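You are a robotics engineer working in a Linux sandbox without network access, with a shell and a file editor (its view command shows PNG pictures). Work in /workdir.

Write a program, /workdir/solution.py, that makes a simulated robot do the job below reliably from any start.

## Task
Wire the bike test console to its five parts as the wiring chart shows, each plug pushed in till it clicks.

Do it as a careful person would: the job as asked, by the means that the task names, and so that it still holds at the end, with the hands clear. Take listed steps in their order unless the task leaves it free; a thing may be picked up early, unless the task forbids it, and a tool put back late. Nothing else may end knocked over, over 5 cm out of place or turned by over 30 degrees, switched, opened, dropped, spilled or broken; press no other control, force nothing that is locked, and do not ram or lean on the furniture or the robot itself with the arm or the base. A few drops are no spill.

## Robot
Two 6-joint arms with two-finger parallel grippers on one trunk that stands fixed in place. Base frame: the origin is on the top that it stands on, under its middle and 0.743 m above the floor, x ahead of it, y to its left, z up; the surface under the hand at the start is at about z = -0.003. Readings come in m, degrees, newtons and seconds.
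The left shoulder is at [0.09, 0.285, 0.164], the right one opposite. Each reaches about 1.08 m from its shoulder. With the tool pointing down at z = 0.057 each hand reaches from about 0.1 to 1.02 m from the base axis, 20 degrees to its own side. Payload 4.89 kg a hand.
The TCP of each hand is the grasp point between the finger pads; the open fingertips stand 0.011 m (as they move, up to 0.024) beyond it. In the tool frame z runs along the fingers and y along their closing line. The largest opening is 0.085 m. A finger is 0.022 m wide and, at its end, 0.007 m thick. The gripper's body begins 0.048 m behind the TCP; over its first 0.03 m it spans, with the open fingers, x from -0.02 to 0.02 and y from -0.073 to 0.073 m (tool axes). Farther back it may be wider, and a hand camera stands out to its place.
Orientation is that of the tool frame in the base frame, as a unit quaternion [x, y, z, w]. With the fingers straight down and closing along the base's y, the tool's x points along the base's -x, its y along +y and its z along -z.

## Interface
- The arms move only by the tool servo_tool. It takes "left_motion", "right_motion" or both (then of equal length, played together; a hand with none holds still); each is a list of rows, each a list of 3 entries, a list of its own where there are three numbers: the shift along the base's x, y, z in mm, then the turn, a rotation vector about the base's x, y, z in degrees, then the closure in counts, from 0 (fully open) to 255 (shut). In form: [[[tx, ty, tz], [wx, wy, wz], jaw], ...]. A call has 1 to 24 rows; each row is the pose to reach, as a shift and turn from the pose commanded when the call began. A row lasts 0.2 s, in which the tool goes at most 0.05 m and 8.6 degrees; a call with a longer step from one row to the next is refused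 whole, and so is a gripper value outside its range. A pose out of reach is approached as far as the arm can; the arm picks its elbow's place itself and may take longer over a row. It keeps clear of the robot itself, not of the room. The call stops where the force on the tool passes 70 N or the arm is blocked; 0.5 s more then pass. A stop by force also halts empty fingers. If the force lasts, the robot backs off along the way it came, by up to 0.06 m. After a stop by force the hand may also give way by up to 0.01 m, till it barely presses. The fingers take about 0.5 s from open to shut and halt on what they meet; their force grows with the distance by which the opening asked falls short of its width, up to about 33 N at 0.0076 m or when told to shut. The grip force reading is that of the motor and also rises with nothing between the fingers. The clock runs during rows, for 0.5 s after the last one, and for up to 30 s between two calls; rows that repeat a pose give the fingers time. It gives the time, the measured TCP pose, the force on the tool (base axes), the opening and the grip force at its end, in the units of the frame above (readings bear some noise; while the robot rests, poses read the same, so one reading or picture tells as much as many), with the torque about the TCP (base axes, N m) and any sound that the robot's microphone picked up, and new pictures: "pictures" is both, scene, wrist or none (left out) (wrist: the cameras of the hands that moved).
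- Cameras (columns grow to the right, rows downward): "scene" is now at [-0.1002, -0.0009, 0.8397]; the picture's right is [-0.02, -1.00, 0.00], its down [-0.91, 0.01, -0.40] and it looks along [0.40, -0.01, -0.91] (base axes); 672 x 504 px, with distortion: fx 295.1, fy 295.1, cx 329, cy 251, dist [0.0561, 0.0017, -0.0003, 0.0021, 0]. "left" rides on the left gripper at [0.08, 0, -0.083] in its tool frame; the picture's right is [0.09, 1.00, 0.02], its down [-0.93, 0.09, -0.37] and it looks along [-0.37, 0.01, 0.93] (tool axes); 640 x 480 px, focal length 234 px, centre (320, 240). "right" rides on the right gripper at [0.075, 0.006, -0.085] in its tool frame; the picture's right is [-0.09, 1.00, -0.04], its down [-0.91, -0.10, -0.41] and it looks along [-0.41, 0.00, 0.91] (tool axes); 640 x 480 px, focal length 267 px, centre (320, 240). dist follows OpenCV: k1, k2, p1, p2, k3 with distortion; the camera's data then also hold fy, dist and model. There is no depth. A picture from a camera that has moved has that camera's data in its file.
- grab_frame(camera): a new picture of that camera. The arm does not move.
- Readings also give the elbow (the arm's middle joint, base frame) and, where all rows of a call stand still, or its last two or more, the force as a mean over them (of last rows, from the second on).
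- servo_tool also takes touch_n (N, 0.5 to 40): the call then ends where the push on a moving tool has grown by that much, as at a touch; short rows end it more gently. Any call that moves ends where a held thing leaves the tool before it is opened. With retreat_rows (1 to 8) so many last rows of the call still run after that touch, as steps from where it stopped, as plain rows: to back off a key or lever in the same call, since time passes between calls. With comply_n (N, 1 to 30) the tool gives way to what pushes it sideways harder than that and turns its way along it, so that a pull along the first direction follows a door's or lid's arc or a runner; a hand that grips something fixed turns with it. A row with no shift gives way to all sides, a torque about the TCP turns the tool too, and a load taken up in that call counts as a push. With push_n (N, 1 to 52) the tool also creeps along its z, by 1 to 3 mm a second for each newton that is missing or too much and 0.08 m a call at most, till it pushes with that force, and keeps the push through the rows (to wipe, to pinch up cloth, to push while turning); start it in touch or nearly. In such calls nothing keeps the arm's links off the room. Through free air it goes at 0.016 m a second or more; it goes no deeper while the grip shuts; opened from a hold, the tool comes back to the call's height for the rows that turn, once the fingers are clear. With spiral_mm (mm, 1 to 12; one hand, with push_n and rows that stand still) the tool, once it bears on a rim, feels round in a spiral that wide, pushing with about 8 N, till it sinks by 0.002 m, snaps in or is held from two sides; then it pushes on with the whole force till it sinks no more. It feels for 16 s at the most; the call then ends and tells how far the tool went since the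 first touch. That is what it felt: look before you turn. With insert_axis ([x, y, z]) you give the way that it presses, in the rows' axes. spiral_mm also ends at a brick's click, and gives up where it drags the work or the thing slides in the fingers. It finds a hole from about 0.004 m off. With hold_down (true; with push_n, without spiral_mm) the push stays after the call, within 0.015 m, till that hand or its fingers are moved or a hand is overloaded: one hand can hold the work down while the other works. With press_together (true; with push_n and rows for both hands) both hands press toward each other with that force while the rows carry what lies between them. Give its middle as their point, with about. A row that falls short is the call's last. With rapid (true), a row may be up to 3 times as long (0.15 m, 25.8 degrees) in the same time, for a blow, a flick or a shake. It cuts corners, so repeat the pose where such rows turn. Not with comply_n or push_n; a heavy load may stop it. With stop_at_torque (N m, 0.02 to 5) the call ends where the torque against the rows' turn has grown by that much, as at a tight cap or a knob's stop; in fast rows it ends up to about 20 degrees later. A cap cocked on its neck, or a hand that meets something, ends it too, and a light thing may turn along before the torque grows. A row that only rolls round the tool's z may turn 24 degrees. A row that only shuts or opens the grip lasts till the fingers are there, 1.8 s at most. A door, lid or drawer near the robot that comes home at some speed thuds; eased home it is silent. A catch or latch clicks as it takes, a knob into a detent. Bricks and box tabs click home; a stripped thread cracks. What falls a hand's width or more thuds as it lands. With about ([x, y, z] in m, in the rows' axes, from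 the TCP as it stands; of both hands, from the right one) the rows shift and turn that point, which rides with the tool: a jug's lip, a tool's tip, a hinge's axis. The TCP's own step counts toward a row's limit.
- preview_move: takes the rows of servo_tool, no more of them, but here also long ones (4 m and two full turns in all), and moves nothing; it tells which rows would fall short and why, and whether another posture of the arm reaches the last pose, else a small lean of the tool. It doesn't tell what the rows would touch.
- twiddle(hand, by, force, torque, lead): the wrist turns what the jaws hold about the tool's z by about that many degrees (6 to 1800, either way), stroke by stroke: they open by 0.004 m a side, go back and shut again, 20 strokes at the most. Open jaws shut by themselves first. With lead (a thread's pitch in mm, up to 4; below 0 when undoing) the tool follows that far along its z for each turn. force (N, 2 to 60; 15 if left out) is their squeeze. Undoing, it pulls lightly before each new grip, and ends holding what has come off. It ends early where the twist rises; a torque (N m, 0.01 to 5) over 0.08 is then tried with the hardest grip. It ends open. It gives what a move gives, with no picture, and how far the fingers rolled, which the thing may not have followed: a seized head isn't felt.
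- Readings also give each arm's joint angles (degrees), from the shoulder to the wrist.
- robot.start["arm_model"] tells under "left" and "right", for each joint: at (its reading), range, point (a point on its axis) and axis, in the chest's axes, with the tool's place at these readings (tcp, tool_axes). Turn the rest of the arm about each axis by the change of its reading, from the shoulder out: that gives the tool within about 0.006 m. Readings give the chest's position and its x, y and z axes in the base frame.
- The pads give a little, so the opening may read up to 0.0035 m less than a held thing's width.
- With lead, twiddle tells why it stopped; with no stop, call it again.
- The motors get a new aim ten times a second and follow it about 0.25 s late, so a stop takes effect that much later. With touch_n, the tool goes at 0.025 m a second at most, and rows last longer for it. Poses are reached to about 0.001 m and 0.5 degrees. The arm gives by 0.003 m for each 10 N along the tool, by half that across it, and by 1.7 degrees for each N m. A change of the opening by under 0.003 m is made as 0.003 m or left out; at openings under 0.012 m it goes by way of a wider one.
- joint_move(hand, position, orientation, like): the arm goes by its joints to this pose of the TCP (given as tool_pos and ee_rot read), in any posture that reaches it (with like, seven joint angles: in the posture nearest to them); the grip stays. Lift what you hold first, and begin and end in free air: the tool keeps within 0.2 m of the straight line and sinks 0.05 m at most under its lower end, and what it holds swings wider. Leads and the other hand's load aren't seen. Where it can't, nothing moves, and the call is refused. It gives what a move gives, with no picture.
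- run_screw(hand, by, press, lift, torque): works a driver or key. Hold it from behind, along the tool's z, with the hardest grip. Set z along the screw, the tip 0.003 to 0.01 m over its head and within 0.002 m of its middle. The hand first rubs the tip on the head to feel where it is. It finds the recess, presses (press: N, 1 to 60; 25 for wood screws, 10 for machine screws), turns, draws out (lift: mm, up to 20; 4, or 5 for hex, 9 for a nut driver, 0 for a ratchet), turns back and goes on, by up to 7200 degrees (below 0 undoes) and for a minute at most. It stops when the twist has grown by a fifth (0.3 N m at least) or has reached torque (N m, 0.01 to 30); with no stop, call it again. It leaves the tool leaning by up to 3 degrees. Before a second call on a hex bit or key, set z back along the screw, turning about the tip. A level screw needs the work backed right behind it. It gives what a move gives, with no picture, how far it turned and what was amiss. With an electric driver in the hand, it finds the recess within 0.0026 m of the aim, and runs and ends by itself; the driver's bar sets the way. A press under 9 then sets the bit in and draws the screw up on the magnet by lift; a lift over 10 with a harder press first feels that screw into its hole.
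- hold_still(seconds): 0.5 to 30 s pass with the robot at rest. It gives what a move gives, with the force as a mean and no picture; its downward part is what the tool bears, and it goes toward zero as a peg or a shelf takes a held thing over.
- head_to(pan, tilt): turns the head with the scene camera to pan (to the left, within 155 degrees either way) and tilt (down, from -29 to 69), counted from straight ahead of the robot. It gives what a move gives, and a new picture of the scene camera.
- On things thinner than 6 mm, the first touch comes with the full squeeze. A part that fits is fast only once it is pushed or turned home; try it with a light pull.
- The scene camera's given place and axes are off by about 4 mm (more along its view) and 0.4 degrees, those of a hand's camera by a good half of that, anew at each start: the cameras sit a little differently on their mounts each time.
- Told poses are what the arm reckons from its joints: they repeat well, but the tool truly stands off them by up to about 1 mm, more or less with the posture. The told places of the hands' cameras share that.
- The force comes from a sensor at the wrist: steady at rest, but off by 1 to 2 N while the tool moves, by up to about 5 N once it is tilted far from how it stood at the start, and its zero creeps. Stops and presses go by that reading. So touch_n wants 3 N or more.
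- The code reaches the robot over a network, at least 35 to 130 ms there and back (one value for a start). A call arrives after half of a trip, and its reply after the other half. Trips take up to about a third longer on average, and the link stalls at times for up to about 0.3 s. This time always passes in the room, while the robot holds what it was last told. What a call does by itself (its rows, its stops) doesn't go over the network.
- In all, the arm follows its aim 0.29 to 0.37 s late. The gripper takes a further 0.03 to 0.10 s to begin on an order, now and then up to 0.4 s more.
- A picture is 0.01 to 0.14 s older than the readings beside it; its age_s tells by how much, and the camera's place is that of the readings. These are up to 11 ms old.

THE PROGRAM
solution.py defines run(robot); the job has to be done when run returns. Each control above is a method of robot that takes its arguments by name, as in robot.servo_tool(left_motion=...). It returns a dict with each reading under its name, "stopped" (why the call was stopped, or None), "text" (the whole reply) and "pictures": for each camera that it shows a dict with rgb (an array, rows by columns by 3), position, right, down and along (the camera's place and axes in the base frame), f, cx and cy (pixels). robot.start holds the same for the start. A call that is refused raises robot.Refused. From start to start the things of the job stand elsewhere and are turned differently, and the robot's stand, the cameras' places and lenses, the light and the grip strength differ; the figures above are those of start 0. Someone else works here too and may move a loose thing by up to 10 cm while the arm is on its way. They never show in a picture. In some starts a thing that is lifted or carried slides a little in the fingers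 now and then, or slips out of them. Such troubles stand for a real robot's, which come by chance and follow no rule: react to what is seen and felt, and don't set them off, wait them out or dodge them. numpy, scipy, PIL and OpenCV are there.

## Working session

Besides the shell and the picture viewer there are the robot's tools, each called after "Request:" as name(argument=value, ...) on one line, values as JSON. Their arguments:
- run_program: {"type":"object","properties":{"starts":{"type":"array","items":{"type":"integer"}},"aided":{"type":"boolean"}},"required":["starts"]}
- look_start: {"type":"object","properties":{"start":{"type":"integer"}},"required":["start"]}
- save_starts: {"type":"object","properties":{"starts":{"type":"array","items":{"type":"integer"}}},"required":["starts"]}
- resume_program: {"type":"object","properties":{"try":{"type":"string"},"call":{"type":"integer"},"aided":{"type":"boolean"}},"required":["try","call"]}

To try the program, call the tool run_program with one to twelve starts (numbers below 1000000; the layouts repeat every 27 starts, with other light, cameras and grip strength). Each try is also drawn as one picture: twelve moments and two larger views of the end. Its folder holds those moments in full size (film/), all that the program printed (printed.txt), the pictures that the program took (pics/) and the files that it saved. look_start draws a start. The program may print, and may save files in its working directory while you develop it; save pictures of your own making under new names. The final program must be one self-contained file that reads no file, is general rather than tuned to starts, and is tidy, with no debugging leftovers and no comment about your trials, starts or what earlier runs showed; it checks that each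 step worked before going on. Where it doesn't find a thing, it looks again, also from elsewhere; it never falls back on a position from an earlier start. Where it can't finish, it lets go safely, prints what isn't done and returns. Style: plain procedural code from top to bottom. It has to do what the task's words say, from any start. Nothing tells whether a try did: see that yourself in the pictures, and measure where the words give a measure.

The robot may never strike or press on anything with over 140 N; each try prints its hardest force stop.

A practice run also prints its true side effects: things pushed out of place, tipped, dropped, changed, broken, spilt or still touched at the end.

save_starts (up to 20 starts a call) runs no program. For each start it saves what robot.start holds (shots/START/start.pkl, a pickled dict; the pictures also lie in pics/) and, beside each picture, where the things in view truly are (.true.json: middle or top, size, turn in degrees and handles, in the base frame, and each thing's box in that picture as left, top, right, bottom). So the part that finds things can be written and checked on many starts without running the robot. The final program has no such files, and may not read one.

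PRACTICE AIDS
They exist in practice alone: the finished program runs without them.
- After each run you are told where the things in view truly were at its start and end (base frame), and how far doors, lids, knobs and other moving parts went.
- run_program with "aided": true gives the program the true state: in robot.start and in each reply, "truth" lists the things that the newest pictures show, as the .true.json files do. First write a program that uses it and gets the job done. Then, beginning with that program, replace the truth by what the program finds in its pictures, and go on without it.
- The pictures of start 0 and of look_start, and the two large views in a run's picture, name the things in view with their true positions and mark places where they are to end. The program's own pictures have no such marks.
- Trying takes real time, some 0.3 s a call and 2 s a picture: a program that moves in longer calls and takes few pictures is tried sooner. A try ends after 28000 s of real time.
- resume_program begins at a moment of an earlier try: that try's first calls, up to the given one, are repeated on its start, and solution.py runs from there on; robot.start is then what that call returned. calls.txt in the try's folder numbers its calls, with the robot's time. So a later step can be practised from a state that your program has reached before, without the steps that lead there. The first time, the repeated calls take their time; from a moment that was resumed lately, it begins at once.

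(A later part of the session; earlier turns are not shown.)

View /workdir/view/a.png

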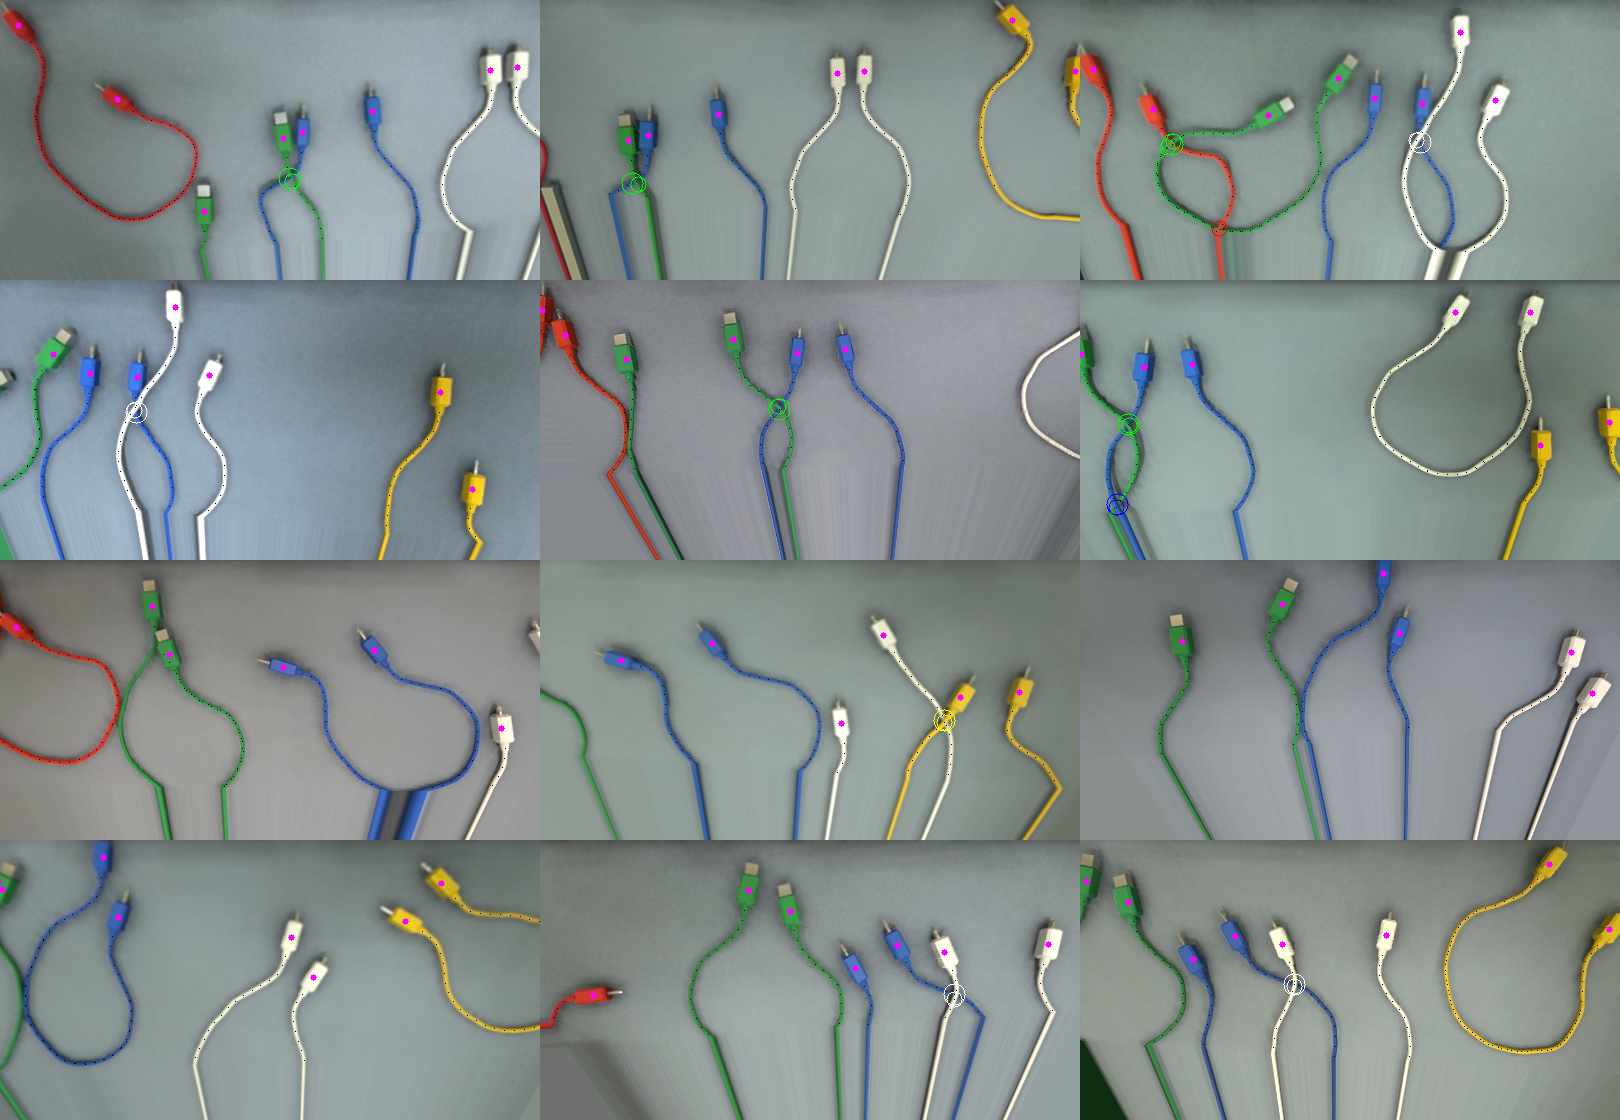

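```bash
cd /workdir && cat build.sh && cat parts/10_geom.py parts/20_cam.py
```

```text
#!/bin/sh
cd /workdir; cat parts/[0-9]*.py > main.py
if [ "$1" = final ]; then cp main.py solution.py; else cat main.py tail.py > solution.py; fi
python3 -c "import ast;ast.parse(open('solution.py').read())" && wc -l main.py
"""Wires the bike test console to its five parts.

The head camera finds the rail, reads the chart and spots the plugs. The hand cameras measure sockets and plugs.
Each plug is then taken by its sides, carried to its socket and pushed in till it clicks.
"""
import re

import cv2
import numpy as np
from scipy import ndimage
from scipy.optimize import least_squares
from scipy.spatial.transform import Rotation

MM = 0.001
DEG = np.pi / 180
UP = np.array([0.0, 0.0, 1.0])
HANDS = ("left", "right")
SIDE = {"left": 1, "right": -1}

# The gripper
FINGERS_DOWN = np.diag([-1.0, 1.0, -1.0])
PAD_HALF, PAD_THICK, OPEN_TIP, SHUT_TIP = 11 * MM, 7.5 * MM, 10.7 * MM, 24 * MM
WIDE = 85 * MM
GAPS, COUNTS = np.array([0, 11.2, 18.4, 28.5, 35.2, 52.5, 85]) * MM, [255, 220, 200, 170, 150, 100, 0]

# The leads
KINDS = {"red": "jack", "blue": "jack", "yellow": "jack", "green": "block", "white": "barrel"}
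HUES = {"red": (28, 32, 0.9), "yellow": (82, 29, 0.85), "green": (155, 42, 0.55), "blue": (240, 42, 0.55)}
BODY, HEIGHT = 29 * MM, 13.5 * MM
SHAPES = {"jack": {"width": 13.5 * MM, "nose": 14 * MM}, "barrel": {"width": 13.5 * MM, "nose": 9.5 * MM},
          "block": {"width": 16.5 * MM, "nose": 13 * MM}}
SLACK_SPAN = 0.37

# The rig: sockets 0 to 4 are the console's ports in the order of the chart's rows, 5 to 9 those of their parts
SOCKET_KINDS = ["jack", "jack", "jack", "block", "barrel"] * 2
SOCKET_PLACES = np.array([0.083, 0.0415, 0, -0.0415, -0.083, 0.33, 0.21, -0.19, -0.28, -0.375])
PORT_PITCH, SOCKET_HEIGHT = 42 * MM, 41.2 * MM


# ---------------------------------------------------------------- geometry

def heading(yaw):
    """The level unit vectors ahead and to the left for a yaw."""
    return np.array([np.cos(yaw), np.sin(yaw), 0.0]), np.array([-np.sin(yaw), np.cos(yaw), 0.0])


def attitude(yaw, pitch=0.0, roll=0.0):
    """The axes (ahead, left, up) of a body that is turned, rolled and pitched nose up."""
    return Rotation.from_euler("ZXY", [yaw, roll, -pitch]).as_matrix()


def wrap(angle):
    return (angle + np.pi) % (2 * np.pi) - np.pi


def placed(pose, points):
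    """Points of a body in the base frame. A pose is [x, y, z, yaw, pitch, roll]; a hand's pitch is called lean."""
    return pose[:3] + np.asarray(points) @ attitude(*pose[3:]).T


def local(pose, points):
    return (np.asarray(points) - pose[:3]) @ attitude(*pose[3:])


def nudged(pose, ahead=0.0, left=0.0, up=0.0):
    return np.r_[pose[:3] + attitude(pose[3]) @ [ahead, left, up], pose[3:]]


def tool_axes(pose):
    return attitude(*pose[3:]) @ FINGERS_DOWN


def distance(first, second):
    return np.linalg.norm(first[:2] - second[:2])


# ---------------------------------------------------------------- arms

def measured(job, hand, near_yaw=0.0):
    axes = Rotation.from_quat(job["reply"][hand + "_ee_rot"]).as_matrix()
    yaw, roll, pitch = Rotation.from_matrix(axes @ FINGERS_DOWN).as_euler("ZXY")
    return np.r_[job["reply"][hand + "_tool_pos"], near_yaw + wrap(yaw - near_yaw), -pitch, roll]


def force(job, hand):
    return np.array(job["reply"][hand + "_contact_force"])


def finger_gap(job, hand):
    return job["reply"][hand + "_finger_gap"]


def path_through(start, poses, pace, turn=7.5 * DEG):
    path = []
    for pose in poses:
        change = pose - start
        count = int(np.ceil(max(0.5, np.linalg.norm(change[:3]) / pace, np.linalg.norm(change[3:]) / turn)))
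        path += [start + change * (i + 1) / count for i in range(count)]
        start = pose
    return path


def motion(job, hand, path):
    start = job["aim"][hand]
    jaw = int(round(np.interp(job["gap"][hand], GAPS, COUNTS)))
    turns = [Rotation.from_matrix(tool_axes(pose) @ tool_axes(start).T).as_rotvec(degrees=True) for pose in path]
    return {hand + "_motion": [[((pose[:3] - start[:3]) / MM).tolist(), turn.tolist(), jaw]
                               for pose, turn in zip(path, turns)]}


def move(job, hand, poses, pace=45 * MM, look=False, pressing=False, **options):
    """Moves a hand through poses, pace being the way for each row. Tells whether it got there."""
    path = path_through(job["aim"][hand], poses, pace)
    path += path[-1:] * look
    while path:
        part, path = path[:24], path[24:]
        pictures = "wrist" if look and not path else "none"
        job["reply"] = job["robot"].servo_tool(**motion(job, hand, part), pictures=pictures, **options)
        job["aim"][hand] = part[-1]
        now = measured(job, hand, part[-1][3])
        if job["reply"]["stopped"] or (not pressing and np.linalg.norm(now[:3] - part[-1][:3]) > 6 * MM):
            job["aim"][hand] = now
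            return False
    return True


def set_gap(job, hand, gap):
    job["gap"][hand] = gap
    move(job, hand, [job["aim"][hand]], pressing=True)


def in_reach(job, hand, poses):
    path = poses[:1] + path_through(poses[0], poses[1:], 0.08, 60 * DEG)
    return not job["robot"].preview_move(**motion(job, hand, path[:24])).get(hand + " hand would fall short")


def hand_points(gap):
    """Points all over a hand (ahead, left, up): pads, links, body, the box before it and the camera behind it."""
    half = gap / 2 / MM
    boxes = [(-11, 11, half + 8, -23, 15), (-17, 17, half + 30, 17, 48), (-20, 20, 70, 48, 100),
             (-37, 37, 30, 100, 250), (33, 57, 20, 85, 125), (-100, -40, 35, 82, 125)]
    grids = [np.meshgrid(np.linspace(back, front, 4), np.linspace(-side, side, 7), np.linspace(low, high, 5))
             for back, front, side, low, high in boxes]
    return np.vstack([np.stack(grid, -1).reshape(-1, 3) for grid in grids]) * MM


def clear_of_rig(job, poses, gap, margin=3 * MM):
    """Whether a hand at these poses keeps off the rail, what stands on it, the seated plugs and the chart."""
    points = hand_points(gap)
    behind, left, height = local(job["rail"], np.vstack([placed(pose, points) for pose in poses])).T
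    blocks = [(-0.011, 0, 0.45, 0.016), (0, 0, 0.11, 0.072), (0.085, 0, 0.3, 0.2), (0.14, 0, 0.3, 0.45)]
    blocks += [(0.015 + 0.009 * i, 0, 0.1, 0.105 + 0.011 * i) for i in range(6)]
    blocks += [(0, place, 0.038, 0.072) for place in SOCKET_PLACES[5:]]
    blocks += [(0.02, place, 0.018, 0.175) for place in SOCKET_PLACES[5:7]]
    blocks += [(0.008, place, 0.04, 0.127) for place in SOCKET_PLACES[7:]]
    blocks += [(-0.045, SOCKET_PLACES[socket], 0.008, 0.049) for socket in job["seated"]]
    return not any(((behind > front - margin) & (np.abs(left - middle) < half + margin) & (height < top + margin)).any()
                   for front, middle, half, top in blocks)


def at_least(pose, z):
    return np.r_[pose[:2], max(pose[2], z), pose[3:]]


def fly(job, hand, pose, look=False):
    """Takes an empty hand to a pose, over whatever stands between."""
    start = job["aim"][hand]
    for height in (0, 0.12, 0.17, 0.23):
        way = [at_least(end, job["rail"][2] + height) for end in (start, pose)]
        if clear_of_rig(job, path_through(way[0], way[1:], 15 * MM), max(job["gap"][hand], finger_gap(job, hand)), 0.01):
            break
    return move(job, hand, way + [pose], look=look)


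def park(job, hand):
    """Takes a hand up, out of the head camera's view and the other arm's way."""
    start, rest = job["aim"][hand], np.array([0.3, 0.18 * SIDE[hand], 0.62, 0, 0, 0])
    if not np.allclose(start, rest):
        move(job, hand, [at_least(start, 0.2), rest])


# ---------------------------------------------------------------- cameras

def make_view(picture):
    axes = np.array([picture["right"], picture["down"], picture["along"]], float).T
    return {"rgb": np.asarray(picture["rgb"], np.float32), "position": np.array(picture["position"], float),
            "axes": Rotation.from_matrix(axes).as_matrix(),
            "focal": np.array([picture["f"], picture.get("fy", picture["f"])], float),
            "centre": np.array([picture["cx"], picture["cy"]], float) - 0.5,
            "dist": np.array(picture.get("dist", np.zeros(5)), float)}


def project(view, points):
    """Pixels at which a view shows points."""
    seen = (np.asarray(points) - view["position"]) @ view["axes"]
    depth = np.maximum(seen[..., 2], 1e-3)
    x, y = np.clip(seen[..., 0] / depth, -2, 2), np.clip(seen[..., 1] / depth, -2, 2)
    if view["dist"].any():
        k1, k2, p1, p2, k3 = view["dist"]
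        r2 = np.minimum(x * x + y * y, 3.0)
        bulge = 1 + r2 * (k1 + r2 * (k2 + r2 * k3))
        x, y = (x * bulge + 2 * p1 * x * y + p2 * (r2 + 2 * x * x),
                y * bulge + 2 * p2 * x * y + p1 * (r2 + 2 * y * y))
    return np.stack([x, y], -1) * view["focal"] + view["centre"]


def in_view(view, pixels, margin=2):
    height, width = view["rgb"].shape[:2]
    return ((pixels > margin) & (pixels < np.array([width, height]) - 1 - margin)).all(-1)


def sample(image, pixels):
    """An image's values at a grid of pixels."""
    pixels = pixels.astype(np.float32)
    return cv2.remap(image, pixels[..., 0], pixels[..., 1], cv2.INTER_LINEAR, borderMode=cv2.BORDER_REPLICATE)


def pad_outline(gap):
    """Points on the dark edges of both open pads in the tool frame, with each edge's direction and outward side."""
    rows = []
    for side in (1, -1):
        inner, back = side * gap / 2, side * (gap / 2 + 1.3 * MM)
        rows += [[-PAD_HALF, inner, OPEN_TIP - z, 0, 0, 1, -1, 0, 0] for z in np.linspace(4, 28, 12) * MM]
        rows += [[PAD_HALF, back, OPEN_TIP - z, 0, 0, 1, 1, 0, 0] for z in np.linspace(4, 34, 12) * MM]
        rows += [[x, inner, OPEN_TIP, 1, 0, 0, 0, 0, 1] for x in np.linspace(-8, 8, 12) * MM]
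    return np.split(np.array(rows), 3, axis=1)


def shifted(view, error):
    return dict(view, position=view["position"] + error[:3],
                axes=Rotation.from_rotvec(error[3:]).as_matrix() @ view["axes"])


def edge_normals(view, points, tangents, outward):
    pixels = project(view, points)
    normals = (project(view, points + 1e-4 * tangents) - pixels)[:, ::-1] * [1, -1]
    normals /= np.linalg.norm(normals, axis=1, keepdims=True) + 1e-12
    away = project(view, points + 1e-4 * outward) - pixels
    return pixels, normals * np.sign((normals * away).sum(1, keepdims=True))


def mount_error(view, gap):
    """How far a hand camera sits off its told place, from a view of its own open pads (all in the tool frame).

    Also returns the share of the pads' outline that fits."""
    bright = view["rgb"].max(2)
    level = np.log(cv2.GaussianBlur(bright, (0, 0), 0.7) + 5)
    points, tangents, outward = pad_outline(gap)
    _, normals = edge_normals(view, points, tangents, outward)
    shifts = np.stack(np.meshgrid(*[np.arange(-9, 9.1, 0.75) * MM] * 3), -1).reshape(-1, 1, 3)
    pixels = project(view, points - shifts)
    steps = sample(level, pixels + 1.2 * normals) - sample(level, pixels - 1.2 * normals)
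    error = np.r_[shifts[np.tanh(steps / 0.4).mean(1).argmax(), 0], 0, 0, 0]
    offsets = np.arange(-2.5, 2.6, 0.25)
    for _ in range(2):
        pixels, normals = edge_normals(shifted(view, error), points, tangents, outward)
        rise = np.diff(sample(bright, pixels[:, None] + offsets[:, None] * normals[:, None]), axis=1)
        rise = np.clip(rise - 0.3 * rise.max(1, keepdims=True), 0, None) + 1e-9
        edge = pixels + normals * (rise @ (offsets[1:] - 0.125) / rise.sum(1))[:, None]

        def misfit(guess):
            across = ((project(shifted(view, guess), points) - edge) * normals).sum(1)
            return np.r_[across / 0.3, guess[:3] / (3 * MM), guess[3:] / (0.15 * DEG)]

        error = least_squares(misfit, error, loss="cauchy", x_scale=MM).x
    return error, np.mean(np.abs(misfit(error)[:-6]) < 2)


def seen_from(view, origin, axes):
    """A view, told in another frame."""
    return dict(view, position=(view["position"] - origin) @ axes, axes=axes.T @ view["axes"])


def hand_view(job, hand):
    """What a hand's camera sees now, with the error of its mount taken out."""
    if hand not in (job["reply"].get("pictures") or {}):
        job["reply"] = dict(job["reply"], pictures=job["robot"].grab_frame(camera=hand)["pictures"])
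    view = make_view(job["reply"]["pictures"][hand])
    view["table"] = np.median(view["rgb"][:140:4, 120:-120:4], (0, 1))
    return shifted(view, (job["mount"][hand].reshape(2, 3) @ tool_axes(measured(job, hand)).T).ravel())


def calibrate(job, hand):
    """Finds how a hand's camera sits on its mount, with the table as the pads' backdrop."""
    job["gap"][hand], fits = WIDE, []
    for left, yaw in ((0.1, 0), (0.0, 60), (-0.05, -60)):
        fly(job, hand, on_rail(job, -0.17, left * SIDE[hand], 0.085, yaw * DEG), look=True)
        pose = measured(job, hand)
        fits.append(mount_error(seen_from(hand_view(job, hand), pose[:3], tool_axes(pose)), finger_gap(job, hand)))
        if fits[-1][1] > 0.7:
            break
    job["mount"][hand], share = max(fits, key=lambda fit: fit[1])
    return share > 0.45
```

```bash
cd /workdir && cat parts/30_rig.py parts/40_map.py parts/41_fit.py parts/42_find.py
```

```text
# ---------------------------------------------------------------- the rig and the chart

def on_rail(job, behind, left, height, yaw=0.0, lean=0.0):
    """A pose told from the table under the console's middle port."""
    return np.r_[placed(job["rail"], [behind, left, height]), job["rail"][3] + yaw, lean, 0]


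def rail_in(view):
    """The rail's rough pose in a view of the head camera, by its wood between the grey boxes, and how well it fits."""
    step = 4 * MM
    far, across = np.meshgrid(np.arange(0.25, 0.7, step), np.arange(-0.75, 0.75, step), indexing="ij")
    a, b = np.meshgrid(np.arange(-12, 13) * step, np.arange(-125, 126) * step, indexing="ij")
    from_part = np.abs(b[..., None] - 1.015 * SOCKET_PLACES[5:]).min(-1)
    patches = [(a > -0.01) & (a < 0.002) & (np.abs(b) < 0.42),
               (a > 0) & (((b > 0.115) & (b < 0.17)) | ((b > 0.265) & (b < 0.295)) | ((b < -0.115) & (b > -0.155))),
               (a < -0.014) & (a > -0.03) & (np.abs(b) < 0.42), (a > -0.01) & (np.abs(b) > 0.45),
               (a > 0.01) & ((np.abs(b) < 0.1) | (from_part < 0.028))]
    fits = []
    for yaw in np.arange(-28, 28.1, 0.5) * DEG:
        ahead, left = heading(yaw)
        points = far[..., None] * ahead + across[..., None] * left
        level = np.log(sample(view["rgb"], project(view, points)) + 8)
        edge, gaps, front, ends, boxes = (cv2.filter2D(level[..., 0] - level[..., 2], -1, patch / patch.sum())
                                          for patch in patches)
        score = edge - np.maximum(front, boxes) + gaps - np.maximum(boxes, ends)
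        fits.append((np.r_[points.reshape(-1, 3)[score.argmax()] - 7 * MM * ahead, yaw, 0, 0], score.max()))
    return max(fits, key=lambda fit: fit[1])


def chart_in(job, view):
    """The leads' colours in the order of the chart's rows, or None if the chart can't be made out."""
    height, left = np.meshgrid(np.arange(0.5, 0.16, -2 * MM), np.arange(-0.16, 0.16, 2 * MM), indexing="ij")
    rgb = sample(view["rgb"], project(view, placed(job["rail"], np.stack([0.085 + 0.4 * height, left, height], -1))))
    ratio = (rgb + 4) / (np.percentile(rgb, 75, (0, 1)) + 4)
    rows = {}
    for colour in HUES:
        bars = ndimage.median_filter(tint(ratio, colour)[1], (1, 35)).max(1)
        if bars.max() < 0.3:
            return None
        rows[colour] = ndimage.gaussian_filter1d(bars, 1.5).argmax()
    order = sorted(rows, key=rows.get) + ["white"]
    return order if [KINDS[colour] for colour in order] == SOCKET_KINDS[:5] else None


def find_rig(job):
    """Finds the rail and reads the chart, turning the head till both are seen."""
    for pan, tilt in ((0, 58), (12, 50), (-12, 50), (0, 66)):
        view = make_view(job["robot"].head_to(pan=pan, tilt=tilt)["pictures"]["scene"])
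        job["rail"], score = rail_in(view)
        order = chart_in(job, view) if score > 0.25 else None
        if order:
            job["colours"] = order * 2
            return True
    return False


def ports_in(job, views):
    """The rough place of the console's middle port, by the row of five light plates."""
    height, left = np.meshgrid(np.arange(-0.005, 0.08, MM), np.arange(-0.135, 0.135, MM), indexing="ij")
    z, y = np.meshgrid(np.arange(-18, 14), np.arange(-102, 103), indexing="ij")
    plates = ((np.abs(z) < 10) & (np.abs((y + 20.5) % 41 - 20.5) < 12)).astype(np.float32)
    fits = []
    for behind in np.arange(-0.024, 0.025, 2 * MM):
        points = placed(job["rail"], np.stack([np.full_like(left, behind), left, height], -1))
        image = np.mean([np.log(sample(view["rgb"], project(view, points)).mean(2) + 5) for view in views], 0)
        _, score, _, (column, row) = cv2.minMaxLoc(cv2.matchTemplate(image, plates, cv2.TM_CCOEFF_NORMED))
        fits.append((score, points[row + 18, column + 102]))
    return max(fits, key=lambda fit: fit[0])[1]


def hole_in(view, near, yaw, kind, reach):
    """Where a view shows a socket's hole on the upright face through near, or None."""
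    offsets = np.arange(-reach - 11 * MM, reach + 11 * MM, MM / 4)
    points = near + offsets[:, None, None] * UP + offsets[None, :, None] * heading(yaw)[1]
    if not in_view(view, project(view, near), 15):
        return None
    image = sample(view["rgb"], project(view, points)).mean(2)
    z, y = np.meshgrid(*[np.arange(-40, 41) / 4] * 2, indexing="ij")
    rim = {"jack": np.hypot(y, z) - 2.1, "barrel": np.hypot(y, z) - 3.1,
           "block": np.maximum(np.abs(y) - 6.3, np.abs(z) - 4.4)}[kind].astype(np.float32)
    inner, outer = (cv2.matchTemplate(image, (ring / ring.sum()).astype(np.float32), cv2.TM_CCORR)
                    for ring in ((rim < 0) & (rim > -2), (rim > 0.2) & (rim < 2.2)))
    match = cv2.matchTemplate(image, np.tanh(rim / 0.8), cv2.TM_CCOEFF_NORMED, mask=(rim < 3).astype(np.float32))
    _, score, _, (column, row) = cv2.minMaxLoc(np.nan_to_num(match, posinf=0, neginf=0) * (inner < 0.9 * outer))
    return points[row + 40, column + 40] if score > 0.75 else None


def socket_row(model):
    """The ten sockets for a model: the middle port's place, the rail's yaw and each socket's own offset."""
    return placed(model[:4], model[4:].reshape(10, 3) + SOCKET_PLACES[:, None] * [0, 1, 0])


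def fit_sockets(job, hand):
    """Fits the row of sockets to the holes in a hand's views of them. Tells whether the console was made out."""
    views = job["surveys"][hand]
    model = np.r_[ports_in(job, views[:3]), job["rail"][3], np.zeros(30)]
    for count, reach in ((5, 4 * MM), (10, 10 * MM), (10, 2 * MM)):
        near = socket_row(model)
        holes = [(view, i, hole_in(view, near[i], model[3], SOCKET_KINDS[i], reach))
                 for view in views for i in range(count)]
        holes = [(view, i, project(view, hole)) for view, i, hole in holes if hole is not None]
        if len(holes) < 8:
            return False

        def misfit(guess):
            sockets = socket_row(guess)
            off = [(project(view, sockets[i]) - pixel) / 0.4 for view, i, pixel in holes]
            return np.r_[np.concatenate(off), guess[4:] / np.tile([0.3 * MM, 3 * MM, 0.3 * MM], 10)]

        model = least_squares(misfit, model, loss="soft_l1", x_scale=MM).x
    sockets = job["sockets"][hand] = socket_row(model)
    job["sighted"][hand] = {i for view, i, _ in holes if distance(view["position"], sockets[i]) < 0.24}
    job["scale"] = distance(sockets[0], sockets[4]) / (4 * PORT_PITCH)
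    job["table"][hand] = model[2] - SOCKET_HEIGHT * job["scale"]
    job["rail"] = np.r_[model[:2], job["table"][hand], model[3], 0, 0]
    return True


def survey(job, hand, stations):
    """Looks at the sockets from stations (left, yaw, lean) along the rail and measures them anew."""
    job["gap"][hand] = 5 * MM
    for left, yaw, lean in stations:
        fly(job, hand, on_rail(job, -0.045 if lean else -0.07, left, 0.125, yaw * DEG, lean * DEG), look=True)
        job["surveys"][hand].append(hand_view(job, hand))
    return fit_sockets(job, hand)


def prepare(job, hand):
    """Lets a hand measure the sockets for itself, as the two arms reckon a little differently."""
    side = SIDE[hand]
    for spread in (0.12, 0.08):
        job["mount"][hand], job["surveys"][hand] = np.zeros(6), []
        stations = [(-spread * side, 0, 15), (0, 0, 15), (spread * side, 0, 15), (0.24 * side, 20 * side, 0)]
        if calibrate(job, hand) and survey(job, hand, stations):
            break
    park(job, hand)


def sight_socket(job, hand, socket):
    """Makes sure that a hand has seen a socket from near by."""
    inward = -np.sign(SOCKET_PLACES[socket]) or 1
    for aside, yaw in ((0.07, 0), (0.11, -15), (0.03, 15)):
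        if socket not in job["sighted"][hand]:
            survey(job, hand, [(SOCKET_PLACES[socket] + aside * inward, yaw * inward, 0)])
    return socket in job["sighted"][hand]


# ---------------------------------------------------------------- finding plugs

def tint(ratio, colour):
    """How strongly colours, given relative to the table's, show a lead's colour: as such, and per brightness."""
    red, green, blue = np.moveaxis(ratio, -1, 0)
    light = (red + green + blue) / 3
    u, v = red - green, (red + green) / 2 - blue
    if colour == "white":
        vivid = np.clip(np.hypot(u, v) / (light + 0.05) / 0.12 - 2.2, 0, 1)
        strength = (red - blue + 0.5 * np.clip(light - 1.08, 0, None)) * (1 - vivid)
        return strength, np.clip(strength / 0.4, 0, 1) * np.clip(light / 0.2 - 3.3, 0, 1)
    hue, spread, full = HUES[colour]
    off = np.abs(wrap(np.arctan2(v, u) - hue * DEG)) / DEG
    strength = np.hypot(u, v) * np.clip((spread - off) / 10, 0, 1)
    return strength, np.clip(strength / (light + 0.1) / full, 0, 1)


def table_map(job, view, centre, half, step):
    """The leads as seen from above, on a level grid round centre: rows run ahead, columns to the left."""
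    ahead, left = heading(job["rail"][3])
    a, b = (np.arange(-size, size, step) for size in half)
    points = centre + a[:, None, None] * ahead + b[None, :, None] * left
    behind, aside, _ = np.moveaxis(local(job["rail"], points), -1, 0)
    x, y = points[..., 0], np.abs(points[..., 1])
    robot = (x < 0.1) | ((x < 0.14) & ((y < 0.06) | (y > 0.2))) | ((x < 0.185) & (y > 0.27))
    pixels = project(view, points)
    seen = in_view(view, pixels) & ~robot & ((behind < -0.012) | (np.abs(aside) > 0.46)) & (np.abs(aside) < 0.68)
    if "table" in view:
        seen &= pixels[..., 1] < 360
    rgb = sample(view["rgb"], pixels)
    usual = np.median(rgb[seen], 0) if seen.any() else np.full(3, 128.0)
    ratio = (rgb + 4) / (usual + 4)
    plain = seen & (np.ptp(ratio, axis=2) < 0.25 * ratio.mean(2)) & (ratio.mean(2) > 0.55)
    coarse = max(1, round(3 * MM / step))
    backdrop = cv2.medianBlur(np.where(plain[..., None], rgb, usual)[::coarse, ::coarse].astype(np.uint8), 21)
    ratio = (rgb + 4) / (cv2.resize(cv2.blur(backdrop.astype(np.float32), (5, 5)), rgb.shape[1::-1]) + 4.5)
    cover = {colour: (tint(ratio, colour)[1] * seen).astype(np.float32) for colour in KINDS}
    cover["white"] *= 1 - cv2.dilate(np.maximum(cover["red"], cover["yellow"]), np.ones((3, 3)))
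    return {"corner": points[0, 0], "axes": np.array([left, ahead]).T / step, "step": step, "points": points,
            "seen": seen, "cover": cover, "view": view}


def on_map(ground, layer, points):
    """A map layer's values under points of any shape."""
    cells = (np.asarray(points) - ground["corner"]) @ ground["axes"]
    return ndimage.map_coordinates(layer, [cells[..., 1], cells[..., 0]], order=1, mode="nearest")


def plug_spots(ground, colour, scale):
    """The places on a map that look like a plug of a colour, best first, as (score, pose)."""
    cover, step = ground["cover"][colour], ground["step"]
    stride = max(1, round(2 * MM / step))
    thick = cv2.GaussianBlur(cover, (0, 0), 4 * MM / step)[::stride, ::stride].ravel()
    order = np.argsort(-thick)[:900]
    centres = ground["points"][::stride, ::stride].reshape(-1, 3)[order[thick[order] > 0.5]]
    half = SHAPES[KINDS[colour]]["width"] / 2 / MM
    patches = [(1.0, np.linspace(-11, 11, 6), [2.5 - half, 0, half - 2.5]), (0.3, [-19, -23, -27], [0]),
               (-0.5, np.linspace(-12, 12, 5), [-half - 5, half + 5]), (-0.4, [20, 24, 28], [-4, 0, 4]),
               (-0.3, [-21, -26], [-8, 8])]
    probes = np.array([[x, y, 0, weight / len(xs) / len(ys)] for weight, xs, ys in patches for x in xs for y in ys])
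    yaws = np.arange(-180, 180, 7.5) * DEG
    turned = np.array([probes[:, :3] @ attitude(yaw).T for yaw in yaws]) * MM * scale
    scores = on_map(ground, cover, centres[:, None, None] + turned) @ probes[:, 3] / 1.3
    spots = []
    while scores.size and scores.max() > 0.42 and len(spots) < 5:
        i, j = np.unravel_index(scores.argmax(), scores.shape)
        spots.append((scores[i, j], np.r_[centres[i], yaws[j], 0, 0]))
        apart = np.abs(local(spots[-1][1], centres))
        scores[(apart[:, 0] < 28 * MM) & (apart[:, 1] < 10 * MM)] = 0
    return spots


def plug_solids(kind, scale):
    """The corners of a plug's body, strain relief and first bit of cord, about the body's middle."""
    body = []
    for x, inset in ((-BODY / 2, 2 * MM), (2 * MM - BODY / 2, 0), (BODY / 2 - MM, 0), (BODY / 2, MM)):
        y, z = SHAPES[kind]["width"] / 2 - inset, HEIGHT / 2 - inset
        body += [[x, i * (y - cut), j * (z - 2 * MM + cut)] for i in (1, -1) for j in (1, -1) for cut in (0, 2 * MM)]
    turns = np.arange(12) * np.pi / 6
    rings = [np.c_[np.full(12, -BODY / 2 - x * MM), radius * MM * np.cos(turns), radius * MM * np.sin(turns)]
             for x, radius in ((0, 4.2), (9, 2.7), (7, 2.6), (20, 5))]
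    return [np.array(body) * scale, np.vstack(rings[:2]) * scale, np.vstack(rings[2:]) * scale]


def plug_outline(view, pose, solids):
    """Points (in the plug's frame) on the outline that a view has of a plug, with their normals in the picture."""
    flat = [project(view, placed(pose, solid)).astype(np.float32) for solid in solids]
    hulls = [cv2.convexHull(corners, returnPoints=False).ravel() for corners in flat]
    points, normals = [], []
    for k in (0, 1):
        ring, solid = flat[k][hulls[k]], solids[k][hulls[k]]
        sides = np.roll(ring, -1, 0) - ring
        lengths = np.linalg.norm(sides, axis=1) + 1e-9
        ends = np.cumsum(lengths)
        for at in (np.arange((64, 24)[k]) + 0.5) * ends[-1] / (64, 24)[k]:
            i = np.searchsorted(ends, at)
            part = 1 - (ends[i] - at) / lengths[i]
            pixel = (ring[i] + part * sides[i]).tolist()
            if all(cv2.pointPolygonTest(flat[m][hulls[m]], pixel, True) < (-1, -1, 0)[m] for m in range(3) if m != k):
                points.append(solid[i] + part * (solid[(i + 1) % len(ring)] - solid[i]))
                normals.append(sides[i, ::-1] * [1, -1] / lengths[i])
    return np.array(points), np.array(normals)


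def plug_edges(view, colour, pose, solids, reach):
    """Where a plug's colour really ends near its outline: the points, normals and edges, and the outline's count."""
    points, normals = plug_outline(view, pose, solids)
    pixels = project(view, placed(pose, points))
    offsets = np.arange(-reach - 1.5, reach + 1.6, 0.25)
    rgb = sample(view["rgb"], pixels[:, None] + offsets[:, None] * normals[:, None])
    strength, cover = tint((rgb + 4) / (view["table"] + 4), colour)
    inside, outside = strength[:, :-12], strength[:, 12:]
    fall = (inside - outside) / (np.abs(inside) + np.abs(outside) + 0.25) * (cover[:, :-12] > 0.3)
    best = (fall * (1 - 0.35 * (offsets[6:-6] / reach) ** 2)).argmax(1)
    window = best[:, None] + np.arange(12)
    slope = np.take_along_axis(-np.diff(strength, axis=1), window, 1)
    slope = np.clip(slope - 0.3 * slope.max(1, keepdims=True), 0, None) + 1e-9
    edges = pixels + normals * (((offsets[window] + 0.125) * slope).sum(1) / slope.sum(1))[:, None]
    good = (fall[np.arange(len(best)), best] > 0.2) & in_view(view, pixels)
    return points[good], normals[good], edges[good], len(points)


def fit_plug(views, colour, scale, guess, spread, prior=None):
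    """Fits a plug's pose to its outline in views; spread tells how far it may lie from the prior.

    Also returns the share of the outline that fits in each view."""
    solids = plug_solids(KINDS[colour], scale)
    prior = guess if prior is None else prior
    sigma = np.array(spread) * ([MM] * 3 + [DEG] * 3)
    pose = np.array(guess, float)
    for reach in (5, 3, 2):
        found = [plug_edges(view, colour, pose, solids, reach) for view in views]

        def across(trial):
            return [((project(view, placed(trial, points)) - edges) * normals).sum(1)
                    for view, (points, normals, edges, _) in zip(views, found)]

        def misfit(trial):
            off = np.concatenate(across(trial)) / (0.25 * reach)
            return np.r_[0.7 * np.sign(off) * np.sqrt(np.log1p(off ** 2)), (trial - prior) / sigma]

        pose = least_squares(misfit, pose, x_scale=[MM] * 3 + [3 * DEG] * 3, max_nfev=15).x
    return pose, [np.sum(np.abs(off) < 0.9) / edges[3] for off, edges in zip(across(pose), found)]


def plug_size(job, colour, measure):
    return SHAPES[KINDS[colour]][measure] * job["scale"]


def follow_cord(ground, colour, plug_pose):
    """Poses every 5 mm along a lead's cord, from a plug on as far as the cord can be followed."""
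    bends, curls = np.meshgrid(np.arange(-30, 31, 5) * DEG, np.arange(-20, 21, 5) * DEG, indexing="ij")
    turns = bends[..., None] + curls[..., None] * np.arange(-1, 11) / 3
    cover = cv2.GaussianBlur(ground["cover"][colour], (0, 0), 1.3)
    trail, unseen = [np.r_[placed(plug_pose, [-20 * MM, 0, 0]), plug_pose[3], 0, 0]], 0
    while len(trail) < 70 and unseen < 4:
        yaws = trail[-1][3] + turns
        probes = trail[-1][:3] - np.cumsum(np.stack([np.cos(yaws), np.sin(yaws), 0 * yaws], -1), 2) * 5 * MM / 3
        scores = on_map(ground, cover, probes).mean(2) - 0.5 * (bends ** 2 + curls ** 2)
        best = np.unravel_index(scores.argmax(), scores.shape)
        trail.append(np.r_[probes[best][2], yaws[best][1], 0, 0])
        unseen = unseen + 1 if on_map(ground, cover, probes[best])[2] < 0.25 else 0
    return np.array(trail[:len(trail) - unseen])


def crossings(ground, plug, colour):
    """Where a plug's cord crosses the lead of a colour, as (step along the cord, whether it lies on top)."""
    trail = plug["trail"]
    if len(trail) < 3:
        return []
    own, other = ground["cover"][plug["colour"]], ground["cover"][colour]
    sides = [[on_map(ground, other, placed(pose, [[x * MM, y * MM, 0] for x in range(-8, 9, 2)])).max()
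              for y in (5.5, -5.5)] for pose in trail]
    found = []
    for (span,) in ndimage.find_objects(ndimage.label(ndimage.binary_dilation(np.min(sides, 1) > 0.5))[0]):
        line = np.array(path_through(trail[span.start], trail[span][1:], MM))[:, :3]
        shown = ndimage.uniform_filter1d(on_map(ground, own, line) - on_map(ground, other, line), 2)
        found.append(((span.start + span.stop) // 2, shown.min() > 0))
    return found


def look_from(job, hand, spot, heights, lean):
    """A view of a hand's camera from over a spot on the table, at the first height that is clear of the rig."""
    job["gap"][hand] = WIDE
    poses = [nudged(np.r_[spot[:2], job["table"][hand], job["rail"][3], lean, 0], 0.075 + 0.09 * lean, up=height)
             for height in heights]
    fly(job, hand, next((pose for pose in poses if clear_of_rig(job, [pose], WIDE, 0.012)), poses[-1]), look=True)
    return hand_view(job, hand)


def look_down(job, hand, place):
    """Maps the table round a place from above and measures the loose plugs there, with their cords."""
    centre = np.r_[place[:2], job["table"][hand] + HEIGHT * job["scale"] / 2] - 0.06 * heading(job["rail"][3])[0]
    view = look_from(job, hand, (centre + 2 * place[:3]) / 3, (0.16, 0.19, 0.23), -15 * DEG)
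    ground = table_map(job, view, centre, (0.19, 0.27), MM)
    ground["plugs"] = []
    for colour in KINDS:
        for score, spot in plug_spots(ground, colour, job["scale"]) if open_sockets(job, colour) else ():
            plug = {"colour": colour, "pose": spot, "share": 0.0, "score": score}
            for turn in (0, 15, -15, 180):
                pose, (share,) = fit_plug([view], colour, job["scale"], spot + [0, 0, 0, turn * DEG, 0, 0],
                                          (10, 10, 0.7, 15, 2, 1))
                if share > plug["share"]:
                    plug.update(pose=pose, share=share)
                if share > 0.8 or score + share < 0.8:
                    break
            if plug["share"] + score > 1.1:
                ground["plugs"].append(dict(plug, trail=follow_cord(ground, colour, plug["pose"])))
    ground["plugs"].sort(key=lambda plug: -plug["share"] - plug["score"])
    ranks = [[other["colour"] for other in ground["plugs"][:i]].count(plug["colour"])
             for i, plug in enumerate(ground["plugs"])]
    ground["plugs"] = [plug for rank, plug in zip(ranks, ground["plugs"])
                       if rank < len(open_sockets(job, plug["colour"]))]
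    return ground
```

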